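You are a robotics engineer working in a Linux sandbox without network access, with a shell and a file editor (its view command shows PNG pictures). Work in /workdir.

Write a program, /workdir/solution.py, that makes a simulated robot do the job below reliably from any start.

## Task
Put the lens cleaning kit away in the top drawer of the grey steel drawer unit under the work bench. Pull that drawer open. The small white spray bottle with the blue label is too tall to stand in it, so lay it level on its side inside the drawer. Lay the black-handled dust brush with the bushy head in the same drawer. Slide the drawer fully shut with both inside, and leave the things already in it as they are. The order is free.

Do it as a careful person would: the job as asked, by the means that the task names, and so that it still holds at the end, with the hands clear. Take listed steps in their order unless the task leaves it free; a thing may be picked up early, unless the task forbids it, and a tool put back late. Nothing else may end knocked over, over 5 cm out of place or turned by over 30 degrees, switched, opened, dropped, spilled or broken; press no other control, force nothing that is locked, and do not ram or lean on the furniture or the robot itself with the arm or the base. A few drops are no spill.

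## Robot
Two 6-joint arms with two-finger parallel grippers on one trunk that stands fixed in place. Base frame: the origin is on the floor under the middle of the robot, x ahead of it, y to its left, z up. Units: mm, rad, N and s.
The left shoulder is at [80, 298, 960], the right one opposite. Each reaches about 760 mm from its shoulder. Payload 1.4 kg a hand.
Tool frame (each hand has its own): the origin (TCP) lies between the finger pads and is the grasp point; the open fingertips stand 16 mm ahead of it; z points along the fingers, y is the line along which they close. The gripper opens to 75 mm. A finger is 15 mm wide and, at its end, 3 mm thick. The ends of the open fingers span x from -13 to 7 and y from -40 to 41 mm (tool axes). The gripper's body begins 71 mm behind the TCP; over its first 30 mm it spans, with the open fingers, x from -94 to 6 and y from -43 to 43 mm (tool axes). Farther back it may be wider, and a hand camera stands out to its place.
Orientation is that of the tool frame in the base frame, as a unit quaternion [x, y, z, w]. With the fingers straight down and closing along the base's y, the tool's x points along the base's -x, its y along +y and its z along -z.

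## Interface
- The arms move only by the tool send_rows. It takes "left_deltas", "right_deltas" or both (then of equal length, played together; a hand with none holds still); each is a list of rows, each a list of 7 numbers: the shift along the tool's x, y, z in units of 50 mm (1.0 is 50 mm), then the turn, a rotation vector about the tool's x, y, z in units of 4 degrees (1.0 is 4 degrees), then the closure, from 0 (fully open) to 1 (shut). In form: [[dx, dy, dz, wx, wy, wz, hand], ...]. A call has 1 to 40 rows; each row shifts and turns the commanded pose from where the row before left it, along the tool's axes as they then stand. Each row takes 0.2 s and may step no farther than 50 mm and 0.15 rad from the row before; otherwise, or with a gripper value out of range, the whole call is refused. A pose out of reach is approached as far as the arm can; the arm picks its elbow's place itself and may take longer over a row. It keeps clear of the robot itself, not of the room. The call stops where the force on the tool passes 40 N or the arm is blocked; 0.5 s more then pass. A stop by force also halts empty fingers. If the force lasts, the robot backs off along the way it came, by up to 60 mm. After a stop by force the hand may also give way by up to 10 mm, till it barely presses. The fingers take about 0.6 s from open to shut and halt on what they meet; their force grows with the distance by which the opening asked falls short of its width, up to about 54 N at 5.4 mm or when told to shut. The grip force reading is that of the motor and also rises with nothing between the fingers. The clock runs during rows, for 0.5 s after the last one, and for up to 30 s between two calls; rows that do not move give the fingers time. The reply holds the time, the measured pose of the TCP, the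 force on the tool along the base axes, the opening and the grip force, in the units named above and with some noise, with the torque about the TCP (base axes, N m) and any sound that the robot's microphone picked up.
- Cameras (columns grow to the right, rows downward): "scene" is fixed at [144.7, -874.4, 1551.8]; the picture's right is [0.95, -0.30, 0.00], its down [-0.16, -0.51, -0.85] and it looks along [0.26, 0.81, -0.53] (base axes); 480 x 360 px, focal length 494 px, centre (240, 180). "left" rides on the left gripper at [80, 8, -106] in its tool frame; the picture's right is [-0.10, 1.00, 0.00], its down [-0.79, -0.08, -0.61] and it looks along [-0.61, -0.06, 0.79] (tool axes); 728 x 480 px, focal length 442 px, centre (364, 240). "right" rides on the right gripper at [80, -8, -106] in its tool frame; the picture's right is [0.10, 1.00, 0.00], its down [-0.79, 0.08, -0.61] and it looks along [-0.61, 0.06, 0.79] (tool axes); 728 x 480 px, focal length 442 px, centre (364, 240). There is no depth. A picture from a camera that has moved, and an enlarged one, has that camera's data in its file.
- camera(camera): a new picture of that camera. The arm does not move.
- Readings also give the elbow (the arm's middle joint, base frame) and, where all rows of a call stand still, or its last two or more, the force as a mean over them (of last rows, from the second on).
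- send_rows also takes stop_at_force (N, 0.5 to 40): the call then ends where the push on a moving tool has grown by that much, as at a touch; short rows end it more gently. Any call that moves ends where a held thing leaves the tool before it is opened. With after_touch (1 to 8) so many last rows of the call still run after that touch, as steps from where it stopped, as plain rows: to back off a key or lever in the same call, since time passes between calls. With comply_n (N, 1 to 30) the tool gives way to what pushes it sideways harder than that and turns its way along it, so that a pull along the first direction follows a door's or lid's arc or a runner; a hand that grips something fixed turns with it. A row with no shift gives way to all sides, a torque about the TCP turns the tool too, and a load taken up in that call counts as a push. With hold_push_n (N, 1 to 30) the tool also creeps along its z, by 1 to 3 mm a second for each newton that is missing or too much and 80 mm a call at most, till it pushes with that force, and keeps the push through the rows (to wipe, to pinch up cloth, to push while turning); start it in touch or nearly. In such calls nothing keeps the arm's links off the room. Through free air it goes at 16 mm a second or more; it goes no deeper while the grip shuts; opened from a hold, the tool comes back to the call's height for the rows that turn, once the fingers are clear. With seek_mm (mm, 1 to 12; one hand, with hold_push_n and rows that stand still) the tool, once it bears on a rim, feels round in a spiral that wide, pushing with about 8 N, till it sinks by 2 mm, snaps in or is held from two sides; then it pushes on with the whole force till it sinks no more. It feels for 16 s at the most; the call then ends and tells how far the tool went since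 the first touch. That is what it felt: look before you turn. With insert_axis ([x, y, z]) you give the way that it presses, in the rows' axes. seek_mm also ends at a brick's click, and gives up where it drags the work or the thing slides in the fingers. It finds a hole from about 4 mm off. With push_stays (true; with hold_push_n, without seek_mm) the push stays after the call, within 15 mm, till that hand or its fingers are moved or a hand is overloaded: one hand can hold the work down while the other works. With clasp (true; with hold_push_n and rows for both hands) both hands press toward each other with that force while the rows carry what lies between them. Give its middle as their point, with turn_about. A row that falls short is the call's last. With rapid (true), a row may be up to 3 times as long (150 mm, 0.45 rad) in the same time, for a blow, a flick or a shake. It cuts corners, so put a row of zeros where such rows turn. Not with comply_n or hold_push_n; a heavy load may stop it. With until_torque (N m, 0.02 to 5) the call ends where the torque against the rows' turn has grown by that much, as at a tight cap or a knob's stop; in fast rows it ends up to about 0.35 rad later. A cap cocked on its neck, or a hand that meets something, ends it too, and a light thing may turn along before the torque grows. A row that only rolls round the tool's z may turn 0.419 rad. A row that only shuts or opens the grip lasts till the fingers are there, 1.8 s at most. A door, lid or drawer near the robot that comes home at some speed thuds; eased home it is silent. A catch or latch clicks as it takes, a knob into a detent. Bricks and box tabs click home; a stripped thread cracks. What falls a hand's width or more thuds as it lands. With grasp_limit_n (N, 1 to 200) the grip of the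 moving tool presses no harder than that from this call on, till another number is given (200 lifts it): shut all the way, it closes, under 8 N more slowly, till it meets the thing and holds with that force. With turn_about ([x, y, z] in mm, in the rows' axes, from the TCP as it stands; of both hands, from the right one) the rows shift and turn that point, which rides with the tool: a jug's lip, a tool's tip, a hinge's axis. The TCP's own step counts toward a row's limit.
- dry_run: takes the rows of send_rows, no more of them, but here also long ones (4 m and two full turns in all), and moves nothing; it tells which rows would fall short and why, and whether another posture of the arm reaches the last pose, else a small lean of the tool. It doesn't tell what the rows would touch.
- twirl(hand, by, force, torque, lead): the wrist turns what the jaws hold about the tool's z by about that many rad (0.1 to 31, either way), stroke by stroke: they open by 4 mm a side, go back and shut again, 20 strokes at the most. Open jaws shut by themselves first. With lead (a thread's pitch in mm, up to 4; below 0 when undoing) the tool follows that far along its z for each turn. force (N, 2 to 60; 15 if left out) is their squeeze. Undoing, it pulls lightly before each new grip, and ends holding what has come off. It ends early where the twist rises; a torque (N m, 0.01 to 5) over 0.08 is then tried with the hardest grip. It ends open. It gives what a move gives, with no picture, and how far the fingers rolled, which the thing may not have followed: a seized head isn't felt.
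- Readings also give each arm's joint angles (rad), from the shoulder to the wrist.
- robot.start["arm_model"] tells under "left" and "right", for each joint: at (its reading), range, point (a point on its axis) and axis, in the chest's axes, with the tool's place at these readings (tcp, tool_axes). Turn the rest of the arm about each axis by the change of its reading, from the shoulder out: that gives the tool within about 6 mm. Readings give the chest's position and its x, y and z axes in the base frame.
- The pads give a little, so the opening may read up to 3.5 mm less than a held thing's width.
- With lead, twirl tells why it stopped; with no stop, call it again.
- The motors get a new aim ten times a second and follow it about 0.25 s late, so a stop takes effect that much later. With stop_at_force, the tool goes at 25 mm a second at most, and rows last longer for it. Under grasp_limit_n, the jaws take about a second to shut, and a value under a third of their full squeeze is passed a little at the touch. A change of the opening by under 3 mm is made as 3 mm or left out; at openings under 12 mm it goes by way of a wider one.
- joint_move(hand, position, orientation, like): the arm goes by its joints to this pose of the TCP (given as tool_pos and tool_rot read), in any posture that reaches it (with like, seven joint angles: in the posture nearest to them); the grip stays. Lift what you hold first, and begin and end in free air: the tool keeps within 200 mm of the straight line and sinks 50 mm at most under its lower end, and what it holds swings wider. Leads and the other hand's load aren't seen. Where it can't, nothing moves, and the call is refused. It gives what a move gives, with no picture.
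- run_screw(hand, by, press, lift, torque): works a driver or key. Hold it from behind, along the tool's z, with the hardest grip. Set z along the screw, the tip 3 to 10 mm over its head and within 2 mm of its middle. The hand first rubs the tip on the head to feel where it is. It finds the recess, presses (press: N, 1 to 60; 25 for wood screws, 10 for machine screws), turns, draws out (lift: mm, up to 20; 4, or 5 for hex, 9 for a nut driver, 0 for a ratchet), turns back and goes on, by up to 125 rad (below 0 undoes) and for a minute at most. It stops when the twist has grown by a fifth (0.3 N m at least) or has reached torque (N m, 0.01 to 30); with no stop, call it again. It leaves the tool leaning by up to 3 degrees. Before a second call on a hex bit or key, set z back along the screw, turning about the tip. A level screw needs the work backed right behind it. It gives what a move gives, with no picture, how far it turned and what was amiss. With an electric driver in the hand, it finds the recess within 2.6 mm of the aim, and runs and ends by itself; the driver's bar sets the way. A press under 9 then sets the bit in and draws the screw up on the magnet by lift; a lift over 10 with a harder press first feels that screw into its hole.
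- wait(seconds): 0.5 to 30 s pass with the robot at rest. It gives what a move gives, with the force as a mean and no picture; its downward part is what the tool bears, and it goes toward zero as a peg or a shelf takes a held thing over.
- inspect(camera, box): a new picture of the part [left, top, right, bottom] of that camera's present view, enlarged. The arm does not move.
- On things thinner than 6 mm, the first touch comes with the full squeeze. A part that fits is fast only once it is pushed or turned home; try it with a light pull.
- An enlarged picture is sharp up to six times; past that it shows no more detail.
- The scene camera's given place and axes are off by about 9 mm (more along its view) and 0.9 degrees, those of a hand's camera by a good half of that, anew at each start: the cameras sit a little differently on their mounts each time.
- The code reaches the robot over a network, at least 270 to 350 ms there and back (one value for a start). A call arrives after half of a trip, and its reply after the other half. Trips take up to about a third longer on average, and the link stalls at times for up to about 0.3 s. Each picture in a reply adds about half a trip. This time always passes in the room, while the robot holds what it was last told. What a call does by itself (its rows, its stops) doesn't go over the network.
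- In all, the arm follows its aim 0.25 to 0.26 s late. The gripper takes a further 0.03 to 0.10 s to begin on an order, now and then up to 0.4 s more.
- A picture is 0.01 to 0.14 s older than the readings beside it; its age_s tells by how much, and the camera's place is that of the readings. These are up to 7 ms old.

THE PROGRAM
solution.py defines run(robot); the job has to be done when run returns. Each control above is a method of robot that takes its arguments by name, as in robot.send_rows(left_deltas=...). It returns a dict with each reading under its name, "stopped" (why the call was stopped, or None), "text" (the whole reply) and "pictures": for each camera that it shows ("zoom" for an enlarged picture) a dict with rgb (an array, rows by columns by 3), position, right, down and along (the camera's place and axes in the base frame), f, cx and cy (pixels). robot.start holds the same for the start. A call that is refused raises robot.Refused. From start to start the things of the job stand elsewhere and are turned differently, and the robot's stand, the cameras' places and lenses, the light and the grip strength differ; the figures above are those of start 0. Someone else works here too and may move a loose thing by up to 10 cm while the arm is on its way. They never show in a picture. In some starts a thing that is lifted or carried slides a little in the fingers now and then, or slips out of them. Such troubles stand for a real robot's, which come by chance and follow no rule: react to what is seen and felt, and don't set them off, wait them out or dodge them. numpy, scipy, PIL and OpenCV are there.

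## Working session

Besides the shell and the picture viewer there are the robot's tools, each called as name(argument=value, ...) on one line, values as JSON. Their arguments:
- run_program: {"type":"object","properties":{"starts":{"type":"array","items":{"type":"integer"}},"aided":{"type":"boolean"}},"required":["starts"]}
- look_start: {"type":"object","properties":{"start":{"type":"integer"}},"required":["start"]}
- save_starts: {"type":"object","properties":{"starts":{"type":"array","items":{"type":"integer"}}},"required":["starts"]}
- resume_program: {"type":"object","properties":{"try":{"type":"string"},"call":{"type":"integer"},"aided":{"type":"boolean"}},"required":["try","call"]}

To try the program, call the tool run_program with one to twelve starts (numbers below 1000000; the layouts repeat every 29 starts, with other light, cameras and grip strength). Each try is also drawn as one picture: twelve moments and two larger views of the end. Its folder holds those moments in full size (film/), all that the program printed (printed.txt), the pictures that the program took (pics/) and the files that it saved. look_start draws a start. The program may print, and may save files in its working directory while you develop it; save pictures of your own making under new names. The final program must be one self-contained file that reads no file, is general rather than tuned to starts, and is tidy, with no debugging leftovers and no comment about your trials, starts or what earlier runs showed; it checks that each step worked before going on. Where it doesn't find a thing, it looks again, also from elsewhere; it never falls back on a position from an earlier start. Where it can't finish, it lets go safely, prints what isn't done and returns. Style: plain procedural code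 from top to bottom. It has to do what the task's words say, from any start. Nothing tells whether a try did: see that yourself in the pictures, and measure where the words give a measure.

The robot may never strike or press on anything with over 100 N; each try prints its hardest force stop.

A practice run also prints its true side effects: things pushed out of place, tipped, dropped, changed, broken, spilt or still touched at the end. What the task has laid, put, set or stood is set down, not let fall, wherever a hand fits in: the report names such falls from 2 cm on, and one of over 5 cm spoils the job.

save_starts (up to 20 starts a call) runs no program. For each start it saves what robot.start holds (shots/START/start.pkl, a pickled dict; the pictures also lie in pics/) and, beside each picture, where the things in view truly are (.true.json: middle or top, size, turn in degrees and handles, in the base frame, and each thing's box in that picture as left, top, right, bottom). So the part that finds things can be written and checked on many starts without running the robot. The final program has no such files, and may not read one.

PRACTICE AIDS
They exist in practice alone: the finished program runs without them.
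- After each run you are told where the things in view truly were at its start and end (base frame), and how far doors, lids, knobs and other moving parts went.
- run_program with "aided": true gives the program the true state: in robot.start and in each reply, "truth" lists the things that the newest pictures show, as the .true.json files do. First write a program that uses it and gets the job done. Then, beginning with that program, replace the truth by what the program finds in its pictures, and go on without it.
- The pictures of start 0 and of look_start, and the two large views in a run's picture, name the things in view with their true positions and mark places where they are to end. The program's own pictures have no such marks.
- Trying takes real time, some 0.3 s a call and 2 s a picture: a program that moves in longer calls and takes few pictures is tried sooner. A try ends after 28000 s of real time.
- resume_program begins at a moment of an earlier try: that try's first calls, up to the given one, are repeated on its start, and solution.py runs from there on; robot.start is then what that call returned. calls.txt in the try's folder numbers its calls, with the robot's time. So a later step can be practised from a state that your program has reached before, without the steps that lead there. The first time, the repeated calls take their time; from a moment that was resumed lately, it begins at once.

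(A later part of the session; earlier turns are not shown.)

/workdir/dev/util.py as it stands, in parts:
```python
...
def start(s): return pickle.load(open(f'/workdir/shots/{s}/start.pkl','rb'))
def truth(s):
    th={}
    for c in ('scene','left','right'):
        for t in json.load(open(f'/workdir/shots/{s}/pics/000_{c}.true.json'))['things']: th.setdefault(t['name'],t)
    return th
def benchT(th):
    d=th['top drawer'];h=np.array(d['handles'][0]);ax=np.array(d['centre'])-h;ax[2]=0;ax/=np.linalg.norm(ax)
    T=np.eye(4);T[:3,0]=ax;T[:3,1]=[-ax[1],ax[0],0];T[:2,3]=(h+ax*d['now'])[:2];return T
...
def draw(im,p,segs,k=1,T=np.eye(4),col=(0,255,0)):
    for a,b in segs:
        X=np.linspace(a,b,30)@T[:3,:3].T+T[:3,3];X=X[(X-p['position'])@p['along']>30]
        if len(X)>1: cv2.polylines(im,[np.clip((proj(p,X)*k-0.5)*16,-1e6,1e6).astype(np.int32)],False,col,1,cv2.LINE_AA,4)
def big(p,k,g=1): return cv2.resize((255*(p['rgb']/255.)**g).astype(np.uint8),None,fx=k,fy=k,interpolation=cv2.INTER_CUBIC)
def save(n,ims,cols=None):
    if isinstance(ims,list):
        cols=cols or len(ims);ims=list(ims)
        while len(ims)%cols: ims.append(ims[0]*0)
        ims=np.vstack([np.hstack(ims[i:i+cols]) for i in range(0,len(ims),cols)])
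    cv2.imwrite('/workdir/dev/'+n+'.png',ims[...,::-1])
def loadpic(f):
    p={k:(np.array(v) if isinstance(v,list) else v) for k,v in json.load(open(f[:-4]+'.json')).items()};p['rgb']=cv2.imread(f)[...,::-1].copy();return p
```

View /workdir/dev/a.png

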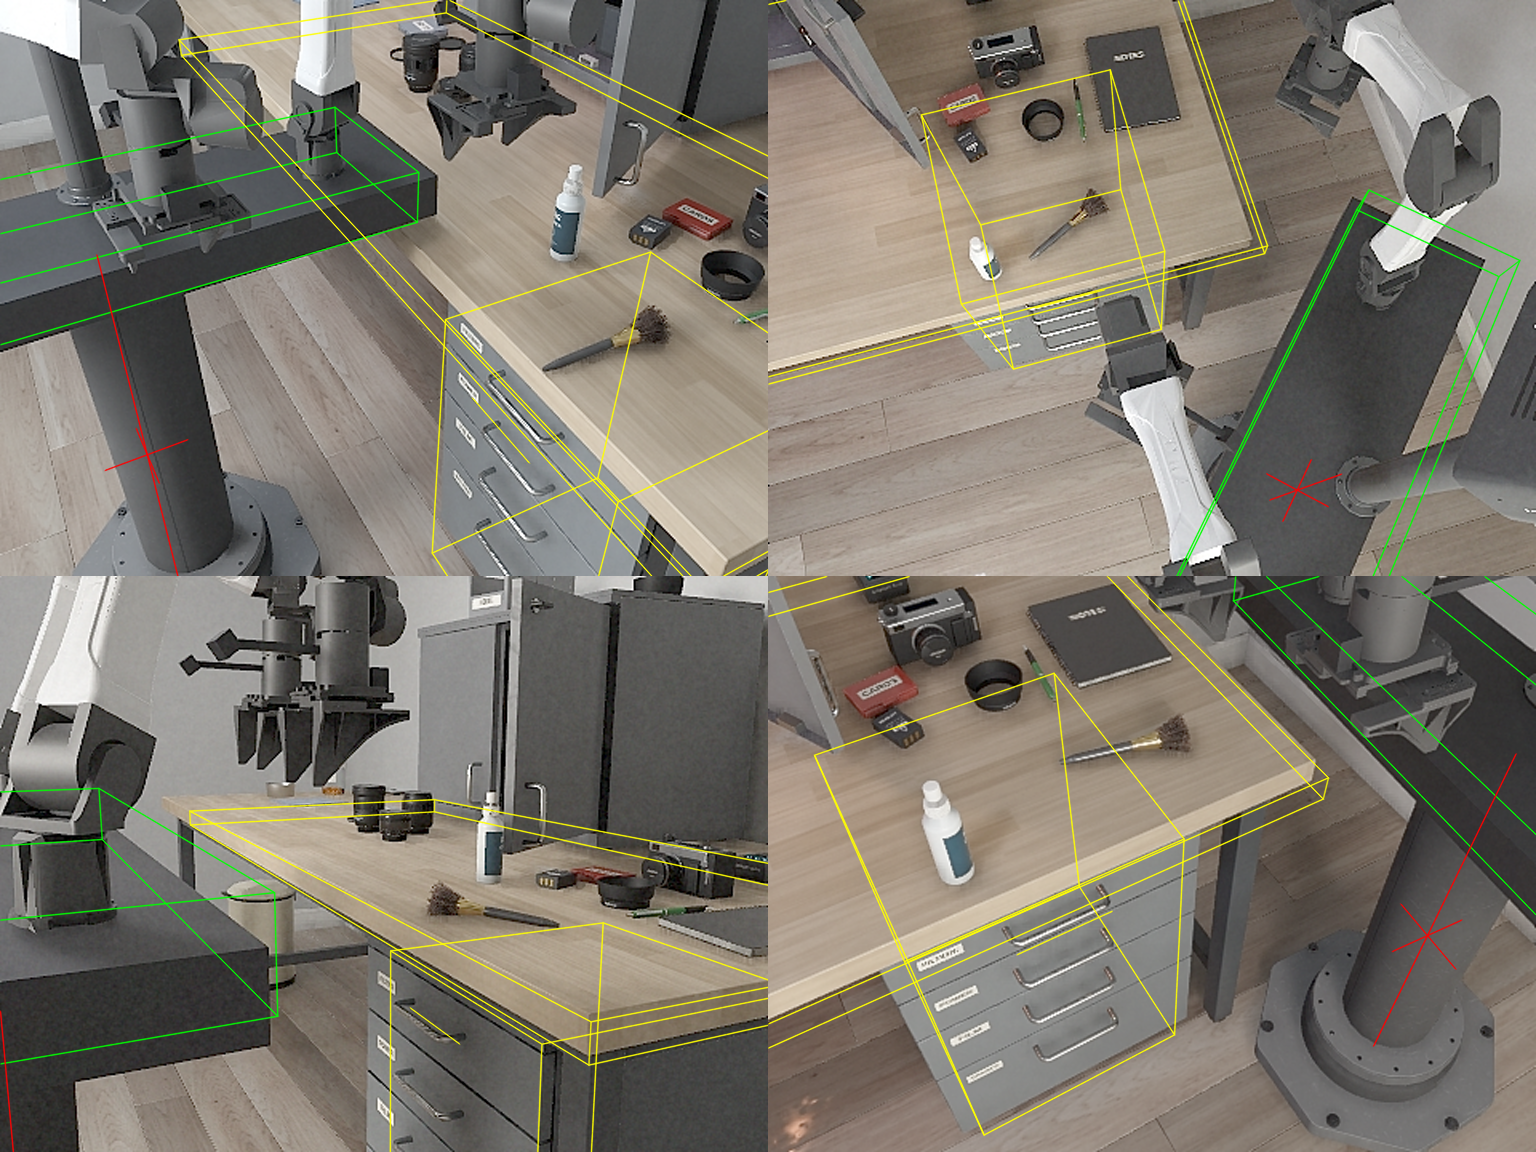

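```bash
cd /workdir; cat > dev/core0.py <<'E'
import numpy as np, cv2, pickle
from scipy.spatial.transform import Rotation as Ro
np.set_printoptions(precision=1,suppress=True,linewidth=200)
BASE={'left':np.array([60.,300,960]),'right':np.array([60.,-300,960])}
def rot(ax,a): return Ro.from_euler(ax,a).as_matrix()
R0=np.array([[0,0,1.],[0,1,0],[-1,0,0]])
def fk(h,q):
    A=rot('z',q[0]);B=A@rot('y',q[1]);C=B@rot('y',q[2]-np.pi/2);D=C@rot('y',q[3])
    R=D@rot('z',q[4])@rot('x',q[5])@R0
    W=BASE[h]+A@[20,0,0]+B@[0,0,264]+C@[245,0,60]+D@[74,0,0]
    return R,W+R@[44,0,166.3]
def ik(h,R,p):
    W=p-R@[44,0,166.3]-BASE[h];a1=np.arctan2(W[1],W[0]);M=rot('z',-a1)@R
    a5=np.arcsin(M[1,2]);ph=np.arctan2(-M[2,2],M[0,2])
    r=np.hypot(W[0],W[1])-74*np.cos(ph)-20;z=W[2]+74*np.sin(ph)
    L1,L2=264,252.24;c=(r*r+z*z-L1**2-L2**2)/(2*L1*L2)
    if abs(c)>1: return None
    b=np.arccos(c);a3=b+0.2402;a2=np.pi/2+np.arctan2(-z,r)-np.arctan2(L2*np.sin(b),L1+L2*np.cos(b))
    a4=ph-(a2+a3-np.pi/2);y=rot('z',-a5)@rot('y',-ph)@M[:,1]
    return np.array([a1,a2,a3,a4,a5,np.arctan2(y[2],y[1])])
LO=np.array([-2.58,-1.53,0.035,-1.53,-1.53,-2.05]);HI=np.array([2.58,2.05,3.05,1.53,1.53,2.05])
def okq(q): return q is not None and (q>LO).all() and (q<HI).all()
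def joints(r,h):
    j=r[h+'_joint angles'];s=-1 if h=='left' else 1
    return np.array([s*j[0],j[1],j[3],j[4],-s*(j[5]-np.pi/2),s*j[6]])
def pose(r,h): return Ro.from_quat(r[h+'_tool_rot']).as_matrix(),np.array(r[h+'_tool_pos'])
def orient(head,tilt,roll):
    "deg; tilt 0 = down, 90 = level along heading"
    return rot('z',np.radians(head))@rot('y',np.radians(90-tilt))@rot('x',np.radians(roll))@R0
CMD={};GR={};LOG=[]
def init(robot):
    for h in BASE: CMD[h]=pose(robot.start,h);GR[h]=0.
def send(robot,h,poses,grip=None,**kw):
    if grip is not None: GR[h]=grip
    rows=[];R,p=CMD[h]
    for R2,p2 in poses:
        rows.append([*(R.T@(p2-p)/50),*(Ro.from_matrix(R.T@R2).as_rotvec()/np.radians(4)),GR[h]]);R,p=R2,p2
    for i in range(0,len(rows),40):
        r=robot.send_rows(**{h+'_deltas':[[float(x) for x in w] for w in rows[i:i+40]]},**kw)
        if r['stopped']: print('STOP',r['stopped']);CMD[h]=pose(r,h);return r
    CMD[h]=(R,p);return r
def line(h,R2,p2,step=30):
    R,p=CMD[h];w=Ro.from_matrix(R.T@R2).as_rotvec();n=int(max(np.linalg.norm(p2-p)/step,np.linalg.norm(w)/0.1))+1
    return [(R@Ro.from_rotvec(w*t).as_matrix(),p+(p2-p)*t) for t in np.linspace(0,1,n+1)[1:]]
def jline(h,R2,p2):
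    a=ik(h,*CMD[h]);b=ik(h,R2,p2);assert okq(b),b
    n=int(np.abs(b-a).max()/0.05)+1
    return [fk(h,a+(b-a)*t) for t in np.linspace(0,1,n+1)[1:]]
def report(r,h,tag=''):
    R,p=pose(r,h);Rc,pc=CMD[h]
    print(tag,'t',r['time_s'],'cmd',pc,'err',p-pc,'rot',np.degrees(Ro.from_matrix(R@Rc.T).as_rotvec()),'F',r[h+'_wrist_force'],'w',r[h+'_grip_width'],r[h+'_gripper_force'],'q',np.round(joints(r,h),2).tolist())
def bench(th):
    d=[t for t in th if t['name']=='top drawer'][0];h=np.array(d['handles'][0]);ax=np.array(d['centre'])-h;ax[2]=0;ax/=np.linalg.norm(ax)
    T=np.eye(4);T[:3,0]=ax;T[:3,1]=[-ax[1],ax[0],0];T[:2,3]=(h+ax*d['now'])[:2];return T,np.degrees(np.arctan2(ax[1],ax[0]))
def keep(tag,r):
    LOG.append((tag,r));return r
def dump(): pickle.dump(LOG,open('log.pkl','wb'))
E
cat > dev/e1.py <<'E'
def run(robot):
    init(robot);h='right'
    print(type(robot.start['truth']),str(robot.start['truth'])[:300])
    print(np.round(ik(h,*CMD[h]),3),joints(robot.start,h))
    for roll,g in ((0,0),(90,0),(90,1),(-90,1)):
        r=send(robot,h,jline(h,orient(0,0,roll),np.array([300,-330,960.])),g);report(r,h,'a');print(list(r['pictures']),list(r.keys()))
        r=send(robot,h,[CMD[h]]*3);report(r,h,'b')
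        r=send(robot,h,[CMD[h]]*3);report(r,h,'c')
        keep('s',robot.camera(camera='scene'))
        keep('z',robot.inspect(camera='scene',box=[0,0,300,225]))
    print(r['text'])
    print(robot.dry_run(right_deltas=[[0,0,6,0,0,0,0]])['text'])
    print(robot.dry_run(right_deltas=[[4,0,0,0,0,0,0]])['text'])
    dump()
E
cat dev/core0.py dev/e1.py > solution.py
```

```text
(no output)
```

run_program(starts=[26], aided=true)

```text
start 26: the program ran to its end; ended at 41 s after 23 calls; force stops 0; side effects: none; picture: runs/004_start26/film.png
truly, at the start (base frame, mm): top drawer middle [729.0, -12.0, 560.0], slid to 0.0 (shut 0.0, open 380.0); lens cleaner spray middle [731.0, 143.0, 801.0], turned 64.0 degrees; dust brush middle [594.0, -64.0, 756.0], turned 126.0 degrees; lens cleaner pump head middle [731.0, 143.0, 875.0], slid to -0.0 (shut 0.0, open 5.0)
truly, at the end (base frame, mm): top drawer middle [729.0, -12.0, 560.0], slid to 0.0 (shut 0.0, open 380.0); lens cleaner spray middle [731.0, 143.0, 801.0], turned 64.0 degrees; dust brush middle [594.0, -64.0, 756.0], turned 126.0 degrees; lens cleaner pump head middle [731.0, 143.0, 875.0], slid to -0.0 (shut 0.0, open 5.0)
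truly, parts that move: top drawer slides from 0 (shut) to 380 (open) mm: 0 at the start, 0 to 0 on the way, 0 at the end; lens cleaner pump head slides from 0 (shut) to 5 (open) mm: -0 at the start, -0 to -0 on the way, -0 at the end
t_wrist_torque', 'right_grip_width', 'right_gripper_force', 'right_joint angles', 'right_elbow', "right joints allow a turn about the tool's z of", 'chest position', 'chest axes', 'truth', 'pictures']
b t 21.3 cmd [ 300. -330.  960.] err [ 1.2  0.3 -0.5] rot [-0.1  0.4  0.5] F [1.3, 0.5, 1.0] w 0.0 40.5 q [-0.3, -0.06, 1.97, 1.24, -0.0, 1.27]
c t 22.7 cmd [ 300. -330.  960.] err [ 1.2  0.3 -0.5] rot [-0.1  0.4  0.5] F [1.6, -0.4, 0.7] w 0.0 40.9 q [-0.3, -0.06, 1.97, 1.24, -0.0, 1.27]
a t 36.6 cmd [ 300. -330.  960.] err [ 0.6 -1.4 -0.9] rot [-0.   0.2 -0.8] F [1.1, -0.5, -0.9] w 0.0 40.5 q [0.05, -0.11, 2.01, 1.24, -0.0, -1.5]
[] ['stopped', 'text', 'time_s', 'left_tool_pos', 'left_tool_rot', 'left_wrist_force', 'left_wrist_torque', 'left_grip_width', 'left_gripper_force', 'left_joint angles', 'left_elbow', 'right_tool_pos', 'right_tool_rot', 'right_wrist_force', 'right_wrist_torque', 'right_grip_width', 'right_gripper_force', 'right_joint angles', 'right_elbow', "right joints allow a turn about the tool's z of", 'chest position', 'chest axes', 'truth', 'pictures']
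b t 38.1 cmd [ 300. -330.  960.] err [ 0.5 -1.3 -0.9] rot [-0.   0.2 -0.8] F [1.3, 0.0, 1.0] w 0.0 41.0 q [0.05, -0.11, 2.01, 1.24, -0.0, -1.5]
c t 39.5 cmd [ 300. -330.  960.] err [ 0.5 -1.3 -0.9] rot [-0.   0.2 -0.8] F [2.1, -0.5, 0.9] w 0.0 40.8 q [0.05, -0.11, 2.01, 1.24, -0.0, -1.5]
time_s: 39.5
left_tool_pos: [366.8, 220.4, 941.2]
left_tool_rot: [0.001, 1.0, 0.003, 0.003]
left_wrist_force: [0.9, -0.3, 0.4]
left_mean force: [0.28, 0.26, 0.12]
left_wrist_torque: [-0.01, 0.01, 0.04]
left_grip_width: 75.1
left_gripper_force: 0.1
left_joint angles: [0.227, 0.339, 0.0, 1.58, 1.216, 1.578, 0.225]
left_elbow: [165.1, 275.9, 1209.3]
right_tool_pos: [300.5, -331.3, 959.1]
right_tool_rot: [-0.702, 0.712, 0.001, -0.001]
right_wrist_force: [2.1, -0.5, 0.9]
right_mean force: [2.1, -0.38, 1.02]
right_wrist_torque: [0.0, -0.04, -0.03]
right_grip_width: 0.0
right_gripper_force: 40.8
right_joint angles: [0.052, -0.11, 0.0, 2.012, 1.243, 1.571, -1.504]
right_elbow: [50.9, -300.0, 1222.0]
right joints allow a turn about the tool's z of: [3.84, -0.524]
chest position: [0.1, -0.0, 960.1]
chest axes: [[1.0, 0.0, 0.0], [0.0, 1.0, 0.0], [0.0, 0.0, 1.0]]
every row is in reach
right hand would fall short: row 1 (row 1: joint 6 at its end (1 is at the shoulder); short by 59.0 mm and 0.0 rad; no clear posture reaches the last pose from here; it does with the tool turned by [-0.524, 0.0, 0.0] rad about the base axes)
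```

```bash
cd /workdir; ls runs/004_start26 runs/004_start26/*/; cut -c1-260 runs/004_start26/printed.txt | grep -v stopped | head -16; head -8 runs/004_start26/calls.txt | cut -c1-200; cat > dev/t2.py <<'E'
from util import *
from core0 import pose
L=pickle.load(open(glob.glob('/workdir/runs/004_start26/**/log.pkl',recursive=True)[0],'rb'))
ims=[]
for tag,r in L:
    if tag=='z':
        p=r['pictures']['zoom'];print({k:v for k,v in p.items() if k!='rgb'},p['rgb'].shape)
        R,t=pose(r,'right');T=np.eye(4);T[:3,:3]=R;T[:3,3]=t
        im=big(p,1,0.55)
        g=[((x,0,-240),(x,0,20)) for x in range(-100,101,50)]+[((-100,0,z),(100,0,z)) for z in range(-250,1,50)]
        g2=[((-44,y,-240),(-44,y,20)) for y in range(-100,101,50)]+[((-44,-100,z),(-44,100,z)) for z in range(-250,1,50)]
        draw(im,p,g if abs(R[1,1])>.5 else g2,1,T);ims.append(im)
save('a',ims,2)
E
cd dev; python3 t2.py
```

```text
runs/004_start26:
calls.txt
film
film.png
log.pkl
pics
printed.txt
solution.py

runs/004_start26/film/:
00_0s.png
01_5s.png
02_7s.png
03_14s.png
04_18s.png
05_23s.png
06_23s.png
07_23s.png
08_33s.png
09_38s.png
10_40s.png
11_41s.png

runs/004_start26/pics/:
000_left.json
000_left.png
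000_right.json
000_right.png
000_scene.json
000_scene.png
005_scene.json
005_scene.png
006_zoom.json
006_zoom.png
011_scene.json
011_scene.png
012_zoom.json
012_zoom.png
017_scene.json
017_scene.png
018_zoom.json
018_zoom.png
025_scene.json
025_scene.png
026_zoom.json
026_zoom.png
<class 'list'> [{'name': 'top drawer', 'centre': [729.0, -12.0, 560.0], 'handles': [[516.0, -5.0, 595.0]], 'moves': 'slides', 'axis': [-1.0, 0.03, 0.0], 'now': 0.0, 'shut_open': [0.0, 380.0]}, {'name': 'lens cleaner spray', 'centre': [731.0, 143.0, 801.0], 'si
[0.6 0.4 1.5 1.2 0.  0.6] [0.6 0.4 1.5 1.2 0.  0.6]
a t 3.7 cmd [ 300. -330.  960.] err [ 1.1  0.6 -1. ] rot [-0.2  0.3  0.1] F [2.9, 0.9, 0.6] w 75.1 0.0 q [-0.1, 0.06, 1.84, 1.24, -0.0, -0.1]
b t 5.2 cmd [ 300. -330.  960.] err [ 1.1  0.6 -1. ] rot [-0.2  0.3  0. ] F [2.3, 0.0, 0.7] w 75.1 0.1 q [-0.1, 0.06, 1.84, 1.24, -0.0, -0.1]
c t 6.6 cmd [ 300. -330.  960.] err [ 1.1  0.6 -1. ] rot [-0.2  0.3  0. ] F [3.1, 0.3, 0.4] w 75.1 0.0 q [-0.1, 0.06, 1.84, 1.24, -0.0, -0.1]
a t 14.2 cmd [ 300. -330.  960.] err [ 1.8  0.1 -0.1] rot [0.  0.2 0.5] F [3.4, -0.9, 1.4] w 75.1 0.1 q [-0.3, -0.06, 1.97, 1.24, -0.0, 1.26]
b t 15.7 cmd [ 300. -330.  960.] err [ 1.8  0.1 -0.1] rot [0.  0.2 0.6] F [2.7, 0.0, 1.2] w 75.1 0.0 q [-0.3, -0.06, 1.97, 1.24, -0.0, 1.26]
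c t 17.2 cmd [ 300. -330.  960.] err [ 1.8  0.1 -0.1] rot [0.  0.2 0.6] F [2.7, -0.4, 0.6] w 75.1 0.0 q [-0.3, -0.06, 1.97, 1.24, -0.0, 1.26]
a t 19.8 cmd [ 300. -330.  960.] err [ 1.2  0.3 -0.5] rot [-0.1  0.4  0.5] F [2.2, 1.1, 1.1] w 0.0 40.6 q [-0.3, -0.06, 1.97, 1.24, -0.0, 1.27]
b t 21.3 cmd [ 300. -330.  960.] err [ 1.2  0.3 -0.5] rot [-0.1  0.4  0.5] F [1.3, 0.5, 1.0] w 0.0 40.5 q [-0.3, -0.06, 1.97, 1.24, -0.0, 1.27]
c t 22.7 cmd [ 300. -330.  960.] err [ 1.2  0.3 -0.5] rot [-0.1  0.4  0.5] F [1.6, -0.4, 0.7] w 0.0 40.9 q [-0.3, -0.06, 1.97, 1.24, -0.0, 1.27]
a t 36.6 cmd [ 300. -330.  960.] err [ 0.6 -1.4 -0.9] rot [-0.   0.2 -0.8] F [1.1, -0.5, -0.9] w 0.0 40.5 q [0.05, -0.11, 2.01, 1.24, -0.0, -1.5]
b t 38.1 cmd [ 300. -330.  960.] err [ 0.5 -1.3 -0.9] rot [-0.   0.2 -0.8] F [1.3, 0.0, 1.0] w 0.0 41.0 q [0.05, -0.11, 2.01, 1.24, -0.0, -1.5]
c t 39.5 cmd [ 300. -330.  960.] err [ 0.5 -1.3 -0.9] rot [-0.   0.2 -0.8] F [2.1, -0.5, 0.9] w 0.0 40.8 q [0.05, -0.11, 2.01, 1.24, -0.0, -1.5]
time_s: 39.5
left_tool_pos: [366.8, 220.4, 941.2]
1 3.7 s send_rows
2 5.2 s send_rows
3 6.6 s send_rows
4 7.0 s camera
5 7.6 s inspect
6 14.2 s send_rows
7 15.7 s send_rows
8 17.2 s send_rows
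{'position': array([   8.3, -875.4,  997.5]), 'right': array([ 0.9, -0.4,  0. ]), 'down': array([-0.1, -0.2, -1. ]), 'along': array([ 0.4,  0.9, -0.2]), 'f': 791.3, 'cx': 384.0, 'cy': 288.0, 'age_s': 0.042} (360, 480, 3)Traceback (most recent call last):
  File "/workdir/dev/t2.py", line 8, in <module>
    R,t=pose(r,'right');T=np.eye(4);T[:3,:3]=R;T[:3,3]=t
        ~~~~^^^^^^^^^^^
  File "/workdir/dev/core0.py", line 26, in pose
    def pose(r,h): return Ro.from_quat(r[h+'_tool_rot']).as_matrix(),np.array(r[h+'_tool_pos'])
                                       ~^^^^^^^^^^^^^^^
KeyError: 'right_tool_rot'
```

View /workdir/dev/a.png

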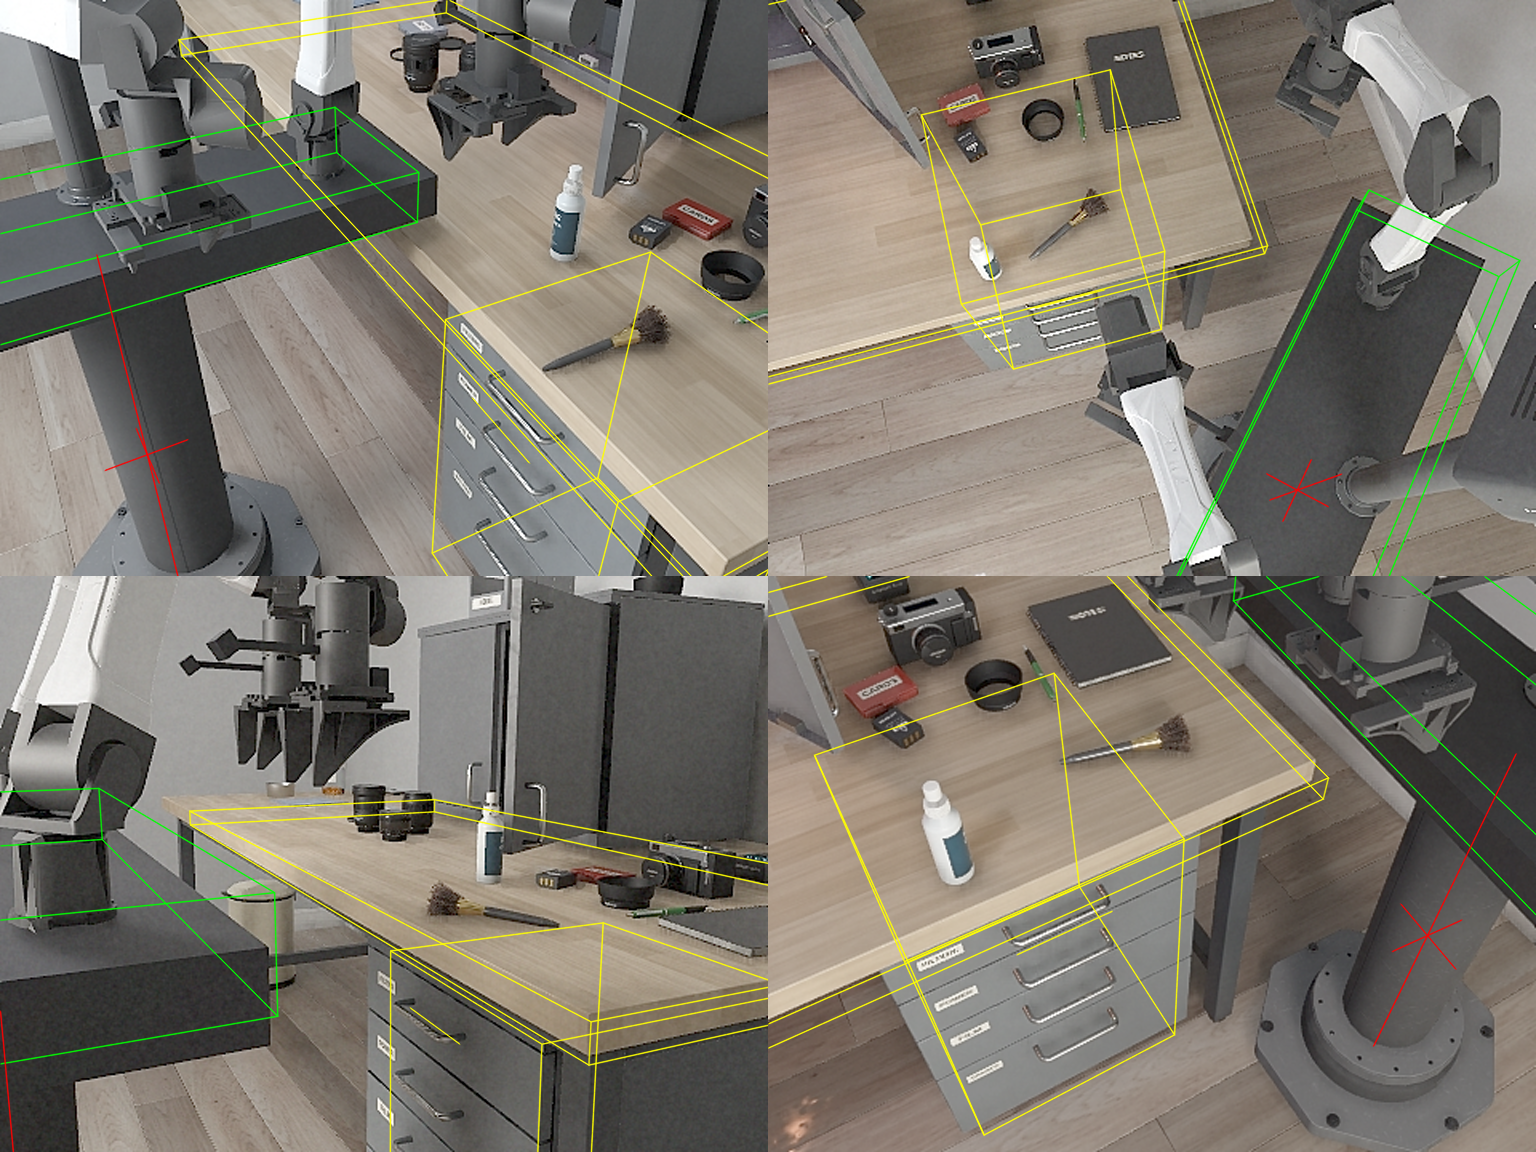

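```bash
cd /workdir/dev; rm a.png; python3 - <<'E'
import re
s=open('t2.py').read()
s=s.replace("for tag,r in L:\n","for tag,r in L:\n    if tag=='s': rs=r\n").replace("pose(r,'right')","pose(rs,'right')").replace("im=big(p,1,0.55)","im=big(p,2,0.55)").replace("g2,1,T);ims.append(im)","g2,2,T);ims.append(im[:560,250:950])").replace(";print({k:v for k,v in p.items() if k!='rgb'},p['rgb'].shape)","")
open('t2.py','w').write(s)
E
python3 t2.py
```

```text
Traceback (most recent call last):
  File "/workdir/dev/t2.py", line 9, in <module>
    R,t=pose(rs,'right');T=np.eye(4);T[:3,:3]=R;T[:3,3]=t
        ~~~~^^^^^^^^^^^^
  File "/workdir/dev/core0.py", line 26, in pose
    def pose(r,h): return Ro.from_quat(r[h+'_tool_rot']).as_matrix(),np.array(r[h+'_tool_pos'])
                                       ~^^^^^^^^^^^^^^^
KeyError: 'right_tool_rot'
```

View /workdir/dev/a.png

```text
The path /workdir/dev/a.png does not exist. Please provide a valid path.
```

```bash
cd /workdir/dev; python3 - <<'E'
s=open('t2.py').read()
s=s.replace("R,t=pose(rs,'right')","R=orient(0,0,(0,90,90,-90)[len(ims)]);t=[301,-330,959]").replace("import pose","import pose,orient")
open('t2.py','w').write(s+"print(rs.keys(),rs['text'])\n")
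E
python3 t2.py
```

```text
dict_keys(['stopped', 'text', 'taken', 'truth', 'pictures']) taken
```

View /workdir/dev/a.png

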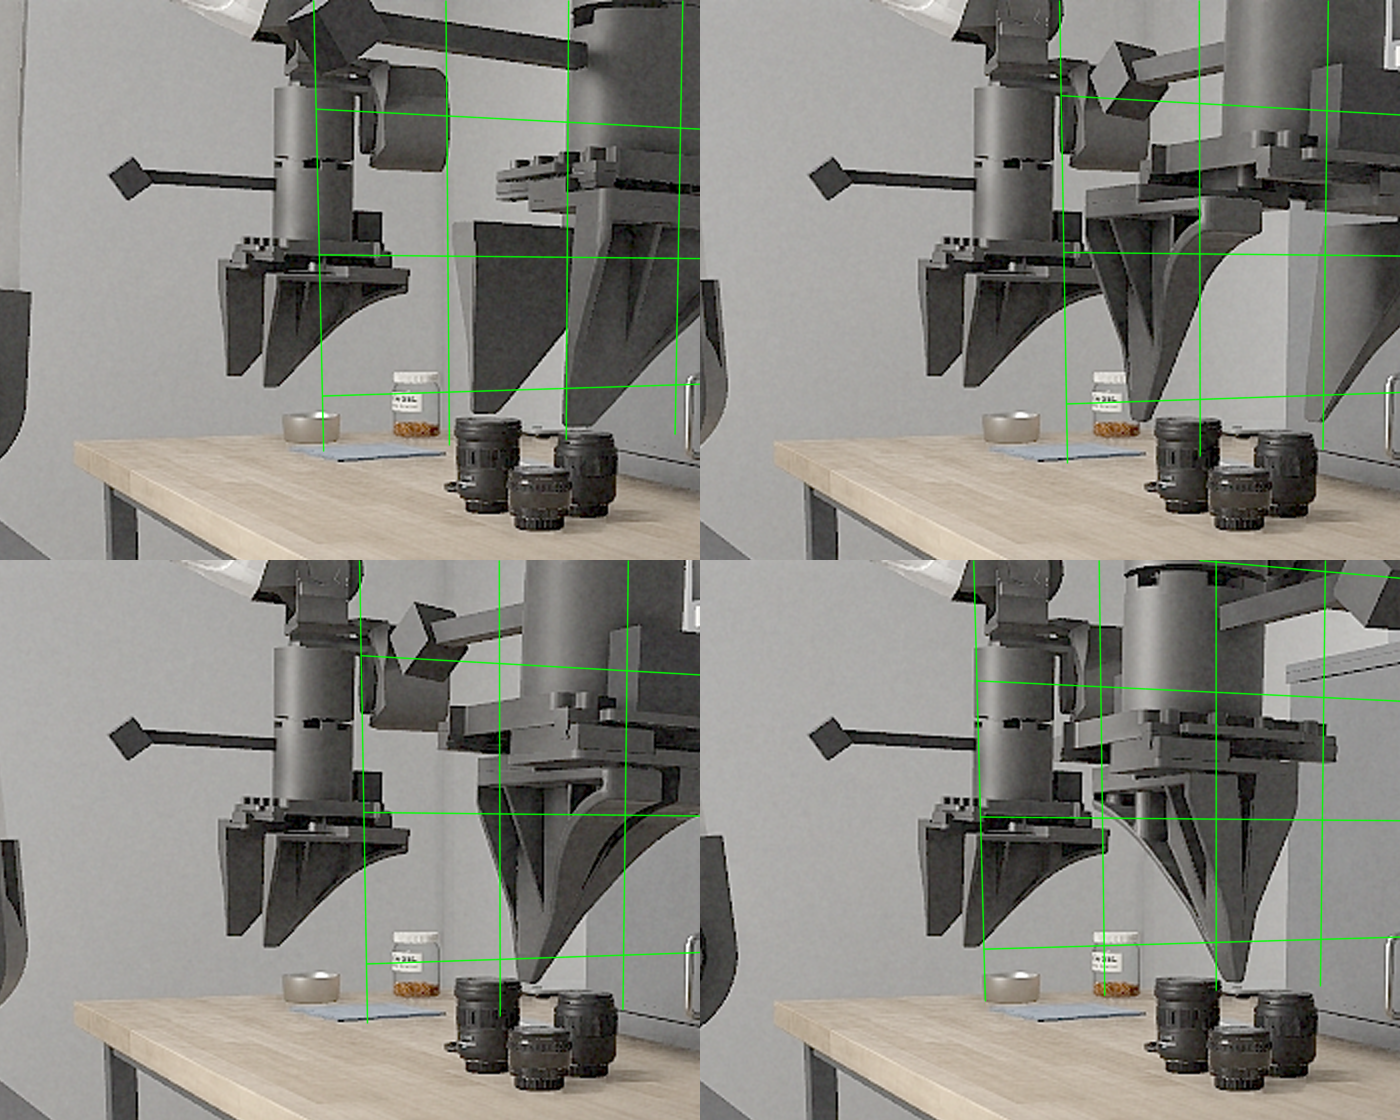

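```bash
cd /workdir/dev; cat > t3.py <<'E'
from util import *
from core0 import *
for s in range(29):
    T=benchT(truth(s));hd=np.degrees(np.arctan2(T[1,0],T[0,0]));out=[]
    for h in BASE:
        for roll in (90,-90):
            row=[]
            for d in (0,150,300):
                p=(T@[-d,0,595,1])[:3];ok=[]
                for tilt in range(-10,91,10):
                    for psi in (0,):
                        R=orient(hd,tilt,roll)@rot('y',np.radians(psi));q=ik(h,R,p)
                        if okq(q) and q[2]>0.5: ok.append(tilt)
                row.append(f'{min(ok)}..{max(ok)}' if ok else '-')
            out.append(f'{h[0]}{roll:+d} '+' '.join(f'{x:>7}' for x in row))
    print(f'{s:2d} {hd:4.0f}',' | '.join(out))
E
python3 t3.py
```

```text
 0   45 l+90 -10..80 -10..80 -10..60 | l-90  80..80       -       - | r+90       -  10..80 -10..50 | r-90       -  20..80 -10..60
 1   -6 l+90  20..80 -10..70 -10..80 | l-90  10..80 -10..60       - | r+90  70..80  80..80       - | r-90  50..70  10..80 -10..80
 2   42 l+90       -       -       - | l-90       -       -       - | r+90  30..80 -10..60 -10..40 | r-90  30..80 -10..60 -10..40
 3  -47 l+90  40..80   0..70 -10..40 | l-90  50..70   0..70 -10..50 | r+90       -       -       - | r-90       -       -       -
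 4    2 l+90  30..80 -10..80 -10..80 | l-90  60..80       -       - | r+90  10..80  70..70       - | r-90  30..80 -10..80 -10..80
 5    5 l+90  30..80 -10..80 -10..80 | l-90  50..80       -       - | r+90  20..80  70..70       - | r-90  40..80   0..80 -10..80
 6   -1 l+90  30..80 -10..70 -10..80 | l-90  10..80 -10..60       - | r+90  60..80  80..80       - | r-90       -  20..80 -10..80
 7   43 l+90       -       -       - | l-90       -       -       - | r+90  20..80 -10..60 -10..40 | r-90  20..80 -10..50 -10..30
 8   44 l+90   0..80 -10..50 -10..20 | l-90       -       -       - | r+90  30..80 -10..60 -10..40 | r-90  30..80 -10..60 -10..40
 9   46 l+90       -       -       - | l-90       -       -       - | r+90  20..80 -10..60 -10..40 | r-90  10..80 -10..50 -10..30
10   48 l+90       -       -       - | l-90       -       -       - | r+90  10..80 -10..60 -10..50 | r-90  10..70 -10..50 -10..30
11    2 l+90  30..80 -10..80 -10..80 | l-90  10..80 -10..60       - | r+90  50..80  70..80       - | r-90       -  20..80 -10..80
12  -41 l+90  10..80 -10..50 -10..30 | l-90  20..80 -10..60 -10..40 | r+90       -       -       - | r-90       -       -       -
13  -52 l+90  20..80 -10..60 -10..40 | l-90  30..80 -10..70 -10..60 | r+90       -       -       - | r-90       -       -       -
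14   42 l+90       - -10..10       - | l-90       -       -       - | r+90  20..80 -10..50 -10..30 | r-90  10..80 -10..50 -10..30
15  -44 l+90  40..70   0..70 -10..40 | l-90  50..70   0..70 -10..50 | r+90       -       -       - | r-90       -   0..30  -10..0
16   88 l+90 -10..80 -10..60 -10..40 | l-90       -       -       - | r+90       -       -  20..80 | r-90       -  40..70  60..80
17   -4 l+90  30..80 -10..80 -10..80 | l-90  10..80  70..70       - | r+90  60..80       -       - | r-90  30..80 -10..80 -10..80
18  -51 l+90  50..70  10..70 -10..50 | l-90       -  10..80 -10..60 | r+90       -       -       - | r-90       -       -       -
19   43 l+90       -   0..30 -10..10 | l-90       -       -       - | r+90  50..70   0..70 -10..50 | r-90  50..70   0..70 -10..40
20   52 l+90       -       -       - | l-90       -       -       - | r+90  30..80 -10..70 -10..70 | r-90  20..80 -10..60  -10..0
21   49 l+90       -       -       - | l-90       -       -       - | r+90  40..80   0..70 -10..60 | r-90  30..80 -10..60 -10..40
22  132 l+90 -10..50 -10..20       - | l-90       -       -       - | r+90       -       -       - | r-90       -       -       -
23  -86 l+90       -  80..80       - | l-90       -       -       - | r+90       -       -       - | r-90       -       -       -
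24   49 l+90       -       -       - | l-90       -       -       - | r+90  10..80 -10..60 -10..60 | r-90  10..70 -10..50 -10..30
25    1 l+90  20..80 -10..80 -10..80 | l-90  40..80  70..70       - | r+90  50..80  70..70       - | r-90  30..80 -10..80 -10..80
26   -2 l+90  20..80 -10..80 -10..80 | l-90  50..80       -       - | r+90  60..80       -       - | r-90  20..80 -10..80 -10..80
27  -85 l+90  50..70  60..80       - | l-90       -  20..80 -10..80 | r+90       -       -       - | r-90 -10..50 -10..30 -10..-10
28  -50 l+90  30..80 -10..60 -10..20 | l-90  40..80   0..70 -10..60 | r+90       -       -       - | r-90       -       -       -
```

```bash
cd /workdir; cat > dev/e2.py <<'E'
def run(robot):
    init(robot);h='left';T,hd=bench(robot.start['truth'])
    P=lambda u,v,z:(T@[u,v,z,1])[:3]
    def shot(tag,hh=None):
        hh=hh or h
        r=send(robot,hh,[CMD[hh]]);report(r,hh,tag)
        c=robot.camera(camera=hh);keep(tag,(hh,r,c))
    send(robot,'right',jline('right',orient(-20,0,0),np.array([250,-420,1000.])))
    for i,(u,v,z,yaw,tilt,roll) in enumerate([(-200,100,900,-10,10,0),(-230,100,780,-10,30,0),(-230,0,680,-20,45,0),(-200,120,640,-10,45,45),(-150,0,680,0,58,90)]):
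        send(robot,h,jline(h,orient(hd+yaw,tilt,roll),P(u,v,z)));shot(f'v{i}')
    R=orient(hd,58,90)
    send(robot,h,line(h,R,P(0,0,595)-R[:,2]*50),0.5);shot('pre')
    r=send(robot,h,line(h,R,P(0,0,595),10),stop_at_force=15);report(r,h,'in');shot('at')
    r=send(robot,h,[CMD[h]],1.);report(r,h,'grip');shot('gr')
    for d in (20,50,100,150,200,250,300,330):
        r=send(robot,h,line(h,orient(hd,58-max(d-50,0)*0.15,90),P(-d,0,595),15));report(r,h,f'pull{d}');print([(t['name'],t.get('now')) for t in r['truth']][:1])
    R=CMD[h][0]
    r=send(robot,h,[CMD[h]],0.5);report(r,h,'rel')
    send(robot,h,line(h,R,CMD[h][1]-R[:,2]*60+[0,0,60]),0.5)
    for i,(u,v,z,yaw,tilt,roll) in enumerate([(-280,50,800,0,-10,0),(-250,0,950,0,-15,0),(-250,100,720,0,-20,0),(-250,-80,720,-30,-20,0)]):
        send(robot,h,jline(h,orient(hd+yaw,tilt,roll),P(u,v,z)),0.);shot(f'w{i}')
    print(r['truth'])
    keep('scene',robot.camera(camera='scene'))
    dump()
E
cat dev/core0.py dev/e2.py > solution.py
```

```text
(no output)
```

run_program(starts=[4], aided=true)

```text
start 4: the program crashed; ended at 64 s after 38 calls; force stops 0; side effects: none; picture: runs/005_start4/film.png
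truly, at the start (base frame, mm): top drawer middle [754.0, 4.0, 560.0], slid to 0.0 (shut 0.0, open 380.0); lens cleaner spray middle [713.0, 180.0, 801.0], turned -154.0 degrees; dust brush middle [643.0, -138.0, 756.0], turned -8.0 degrees; lens cleaner pump head middle [713.0, 180.0, 875.0], slid to -0.0 (shut 0.0, open 5.0)
truly, at the end (base frame, mm): top drawer middle [524.0, -5.0, 560.0], slid to 229.8 (shut 0.0, open 380.0); lens cleaner spray middle [713.0, 180.0, 801.0], turned -154.0 degrees; drawers drawer4 top [547.0, -4.0, 544.0], turned -88.0 degrees; dust brush middle [643.0, -138.0, 756.0], turned -8.0 degrees; small spare cap middle [433.0, -158.0, 548.0], turned -88.0 degrees; medium spare cap middle [533.0, -155.0, 548.0], turned -48.0 degrees; large spare cap middle [633.0, -151.0, 548.0], turned -8.0 degrees; lens cleaner pump head middle [713.0, 180.0, 875.0], slid to -0.0 (shut 0.0, open 5.0)
truly, parts that move: top drawer slides from 0 (shut) to 380 (open) mm: 0 at the start, 0 to 229.8 on the way, 229.8 at the end; lens cleaner pump head slides from 0 (shut) to 5 (open) mm: -0 at the start, -0 to -0 on the way, -0 at the end; second drawer slides from 0 (shut) to 380 (open) mm: 0 at the start, 0 to 0 on the way, 0 at the end; third drawer slides from 0 (shut) to 380 (open) mm: 0 at the start, 0 to 0 on the way, 0 at the end; red card case lid turns from 0 (shut) to 125 (open) degrees: -0 at the start, -0 to -0 on the way, -0 at the end
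 1.04, -0.36, 0.67, 1.03]
gr t 42.4 cmd [542.  -4. 595.] err [-1.6 -3.5  0.6] rot [ 0.1  1.4 -0.7] F [-2.7, 1.9, 4.2] w 9.9 54.0 q [-0.8, 1.66, 1.04, -0.36, 0.67, 1.03]
pull20 t 44.3 cmd [522.   -4.8 595. ] err [13.1 -5.6  0.8] rot [-1.1  0.4 -2.1] F [10.6, -3.0, -0.5] w 9.9 53.4 q [-0.81, 1.65, 1.1, -0.44, 0.65, 1.04]
[('top drawer', 3.0)]
pull50 t 45.8 cmd [492.   -5.9 595. ] err [ 8.  -5.8  1.5] rot [-0.5  0.5 -1.7] F [7.8, -4.5, -0.6] w 9.9 53.5 q [-0.87, 1.59, 1.25, -0.49, 0.7, 0.99]
[('top drawer', 38.3)]
pull100 t 47.4 cmd [442.1  -7.8 595. ] err [ 9.  -5.2  3.4] rot [-0.1 -0.6 -0.8] F [4.1, -2.9, -0.1] w 9.9 53.8 q [-0.94, 1.48, 1.41, -0.36, 0.69, 0.83]
[('top drawer', 87.0)]
pull150 t 49.1 cmd [392.1  -9.7 595. ] err [11.1 -4.6  5.3] rot [ 0.3 -1.3 -0.4] F [5.1, -4.3, -0.3] w 9.9 53.7 q [-1.01, 1.38, 1.52, -0.22, 0.65, 0.69]
[('top drawer', 134.4)]
pull200 t 50.8 cmd [342.1 -11.5 595. ] err [12.7 -4.   7.3] rot [ 0.3 -2.  -0.5] F [5.9, -4.4, -5.0] w 9.9 54.0 q [-1.08, 1.31, 1.61, -0.1, 0.58, 0.56]
[('top drawer', 182.6)]
pull250 t 52.5 cmd [292.2 -13.4 595. ] err [16.8 -3.2  8.6] rot [ 0.4 -3.5 -0.3] F [3.6, -3.0, -3.1] w 9.9 54.0 q [-1.15, 1.25, 1.67, -0.0, 0.51, 0.45]
[('top drawer', 228.2)]
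pull300 t 53.5 cmd [242.2 -15.3 595. ] err [65.1 -1.4  8.8] rot [  0.9 -10.5  -0.3] F [4.4, -0.9, -2.3] w 9.9 53.8 q [-1.15, 1.25, 1.67, 0.01, 0.5, 0.44]
[('top drawer', 229.8)]
pull330 t 54.6 cmd [212.2 -16.4 595. ] err [95.1 -0.3  8.8] rot [  1.  -15.   -0.3] F [3.8, -1.8, -1.6] w 9.9 54.2 q [-1.15, 1.25, 1.67, 0.01, 0.5, 0.44]
[('top drawer', 229.8)]
rel t 55.9 cmd [212.2 -16.4 595. ] err [84.2  3.   2.6] rot [  0.8 -11.7   0.1] F [1.9, -0.1, -1.7] w 38.1 1.7 q [-1.15, 1.25, 1.68, 0.03, 0.45, 0.42]
w0 t 63.2 cmd [260.3  35.4 800. ] err [  74.5    4.5 -109.9] rot [  1.3 -10.4  -0.4] F [1.7, -2.4, -2.6] w 75.1 0.1 q [-0.69, 0.96, 1.65, 0.54, 0.02, -0.72]
Traceback (most recent call last):
  File "solution.py", line 78, in run
    send(robot,h,jline(h,orient(hd+yaw,tilt,roll),P(u,v,z)),0.);shot(f'w{i}')
                 ~~~~~^^^^^^^^^^^^^^^^^^^^^^^^^^^^^^^^^^^^^
  File "solution.py", line 46, in jline
    a=ik(h,*CMD[h]);b=ik(h,R2,p2);assert okq(b),b
                                         ~~~^^^
AssertionError: [-0.8  0.8  0.9  1.6 -0.2 -0.8]
```

```bash
cd /workdir; grep -v '^\[' runs/005_start4/printed.txt | cut -c1-200 | head -10; cat runs/005_start4/calls.txt | tail -14 | cut -c1-250; ls runs/005_start4/pics | grep png | tr '\n' ' '; cd dev; python3 -c "
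from util import *
fs=sorted(glob.glob('/workdir/runs/005_start4/pics/*left.png'))[1:]
save('a',[big(loadpic(f),0.8,0.8) for f in fs],3)"
```

```text
v0 t 9.2 cmd [338.4  88.4 900. ] err [ 0.8 -2.3  4.6] rot [-0.8 -0.5  0.5] F [0.9, -0.1, 2.7] w 75.1 0.0 q [-0.63, 0.33, 1.73, 0.92, 0.08, -0.5]
v1 t 15.5 cmd [308.4  87.3 780. ] err [ 4.2 -3.2  4.8] rot [ 0.2  1.2 -0.2] F [1.8, 0.1, 0.8] w 75.1 0.0 q [-0.78, 0.32, 2.35, 0.06, 0.29, -0.58]
v2 t 20.6 cmd [312.2 -12.7 680. ] err [ 1.6 -0.   4.4] rot [-0.2  1.2  0.2] F [0.2, 0.7, 2.2] w 75.1 0.0 q [-1.02, 0.84, 2.24, -0.57, 0.47, -0.57]
v3 t 26.3 cmd [337.6 108.4 640. ] err [ 2.  -4.1  6. ] rot [-0.4  0.7  0.1] F [0.4, -0.5, 2.0] w 75.1 0.1 q [-0.86, 1.02, 2.4, -0.91, 0.48, 0.22]
v4 t 31.4 cmd [392.1  -9.7 680. ] err [ 3.6 -2.2  3.9] rot [-0.7  1.   0.1] F [-1.8, 3.4, 2.7] w 75.1 0.1 q [-1.07, 1.16, 1.78, -0.41, 0.85, 0.74]
pre t 34.9 cmd [499.6  -5.6 621.5] err [ 1.7 -3.2  5.2] rot [-0.1  0.2  0.5] F [-2.8, 2.6, 4.4] w 38.1 0.0 q [-0.87, 1.49, 1.33, -0.44, 0.73, 0.96]
in t 38.4 cmd [542.  -4. 595.] err [ 0.9 -3.   5.6] rot [-0.2  0.2  0.3] F [-5.2, 4.1, 4.9] w 38.1 0.1 q [-0.8, 1.66, 1.03, -0.37, 0.69, 1.03]
at t 39.5 cmd [542.  -4. 595.] err [ 0.9 -3.1  5.8] rot [-0.2  0.2  0.3] F [-4.9, 3.6, 4.0] w 38.1 0.1 q [-0.8, 1.66, 1.03, -0.37, 0.69, 1.03]
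grip t 41.3 cmd [542.  -4. 595.] err [-1.6 -3.5  0.6] rot [ 0.1  1.4 -0.7] F [-2.5, 2.0, 3.2] w 9.9 54.2 q [-0.8, 1.66, 1.04, -0.36, 0.67, 1.03]
gr t 42.4 cmd [542.  -4. 595.] err [-1.6 -3.5  0.6] rot [ 0.1  1.4 -0.7] F [-2.7, 1.9, 4.2] w 9.9 54.0 q [-0.8, 1.66, 1.04, -0.36, 0.67, 1.03]
25 42.8 s camera
26 44.3 s send_rows
27 45.8 s send_rows
28 47.4 s send_rows
29 49.1 s send_rows
30 50.8 s send_rows
31 52.5 s send_rows
32 53.5 s send_rows
33 54.6 s send_rows
34 55.9 s send_rows
35 56.9 s send_rows
36 62.1 s send_rows
37 63.2 s send_rows
38 63.5 s camera
000_left.png 000_right.png 000_scene.png 005_left.png 009_left.png 013_left.png 017_left.png 021_left.png 024_left.png 028_left.png 032_left.png 048_left.png 
```

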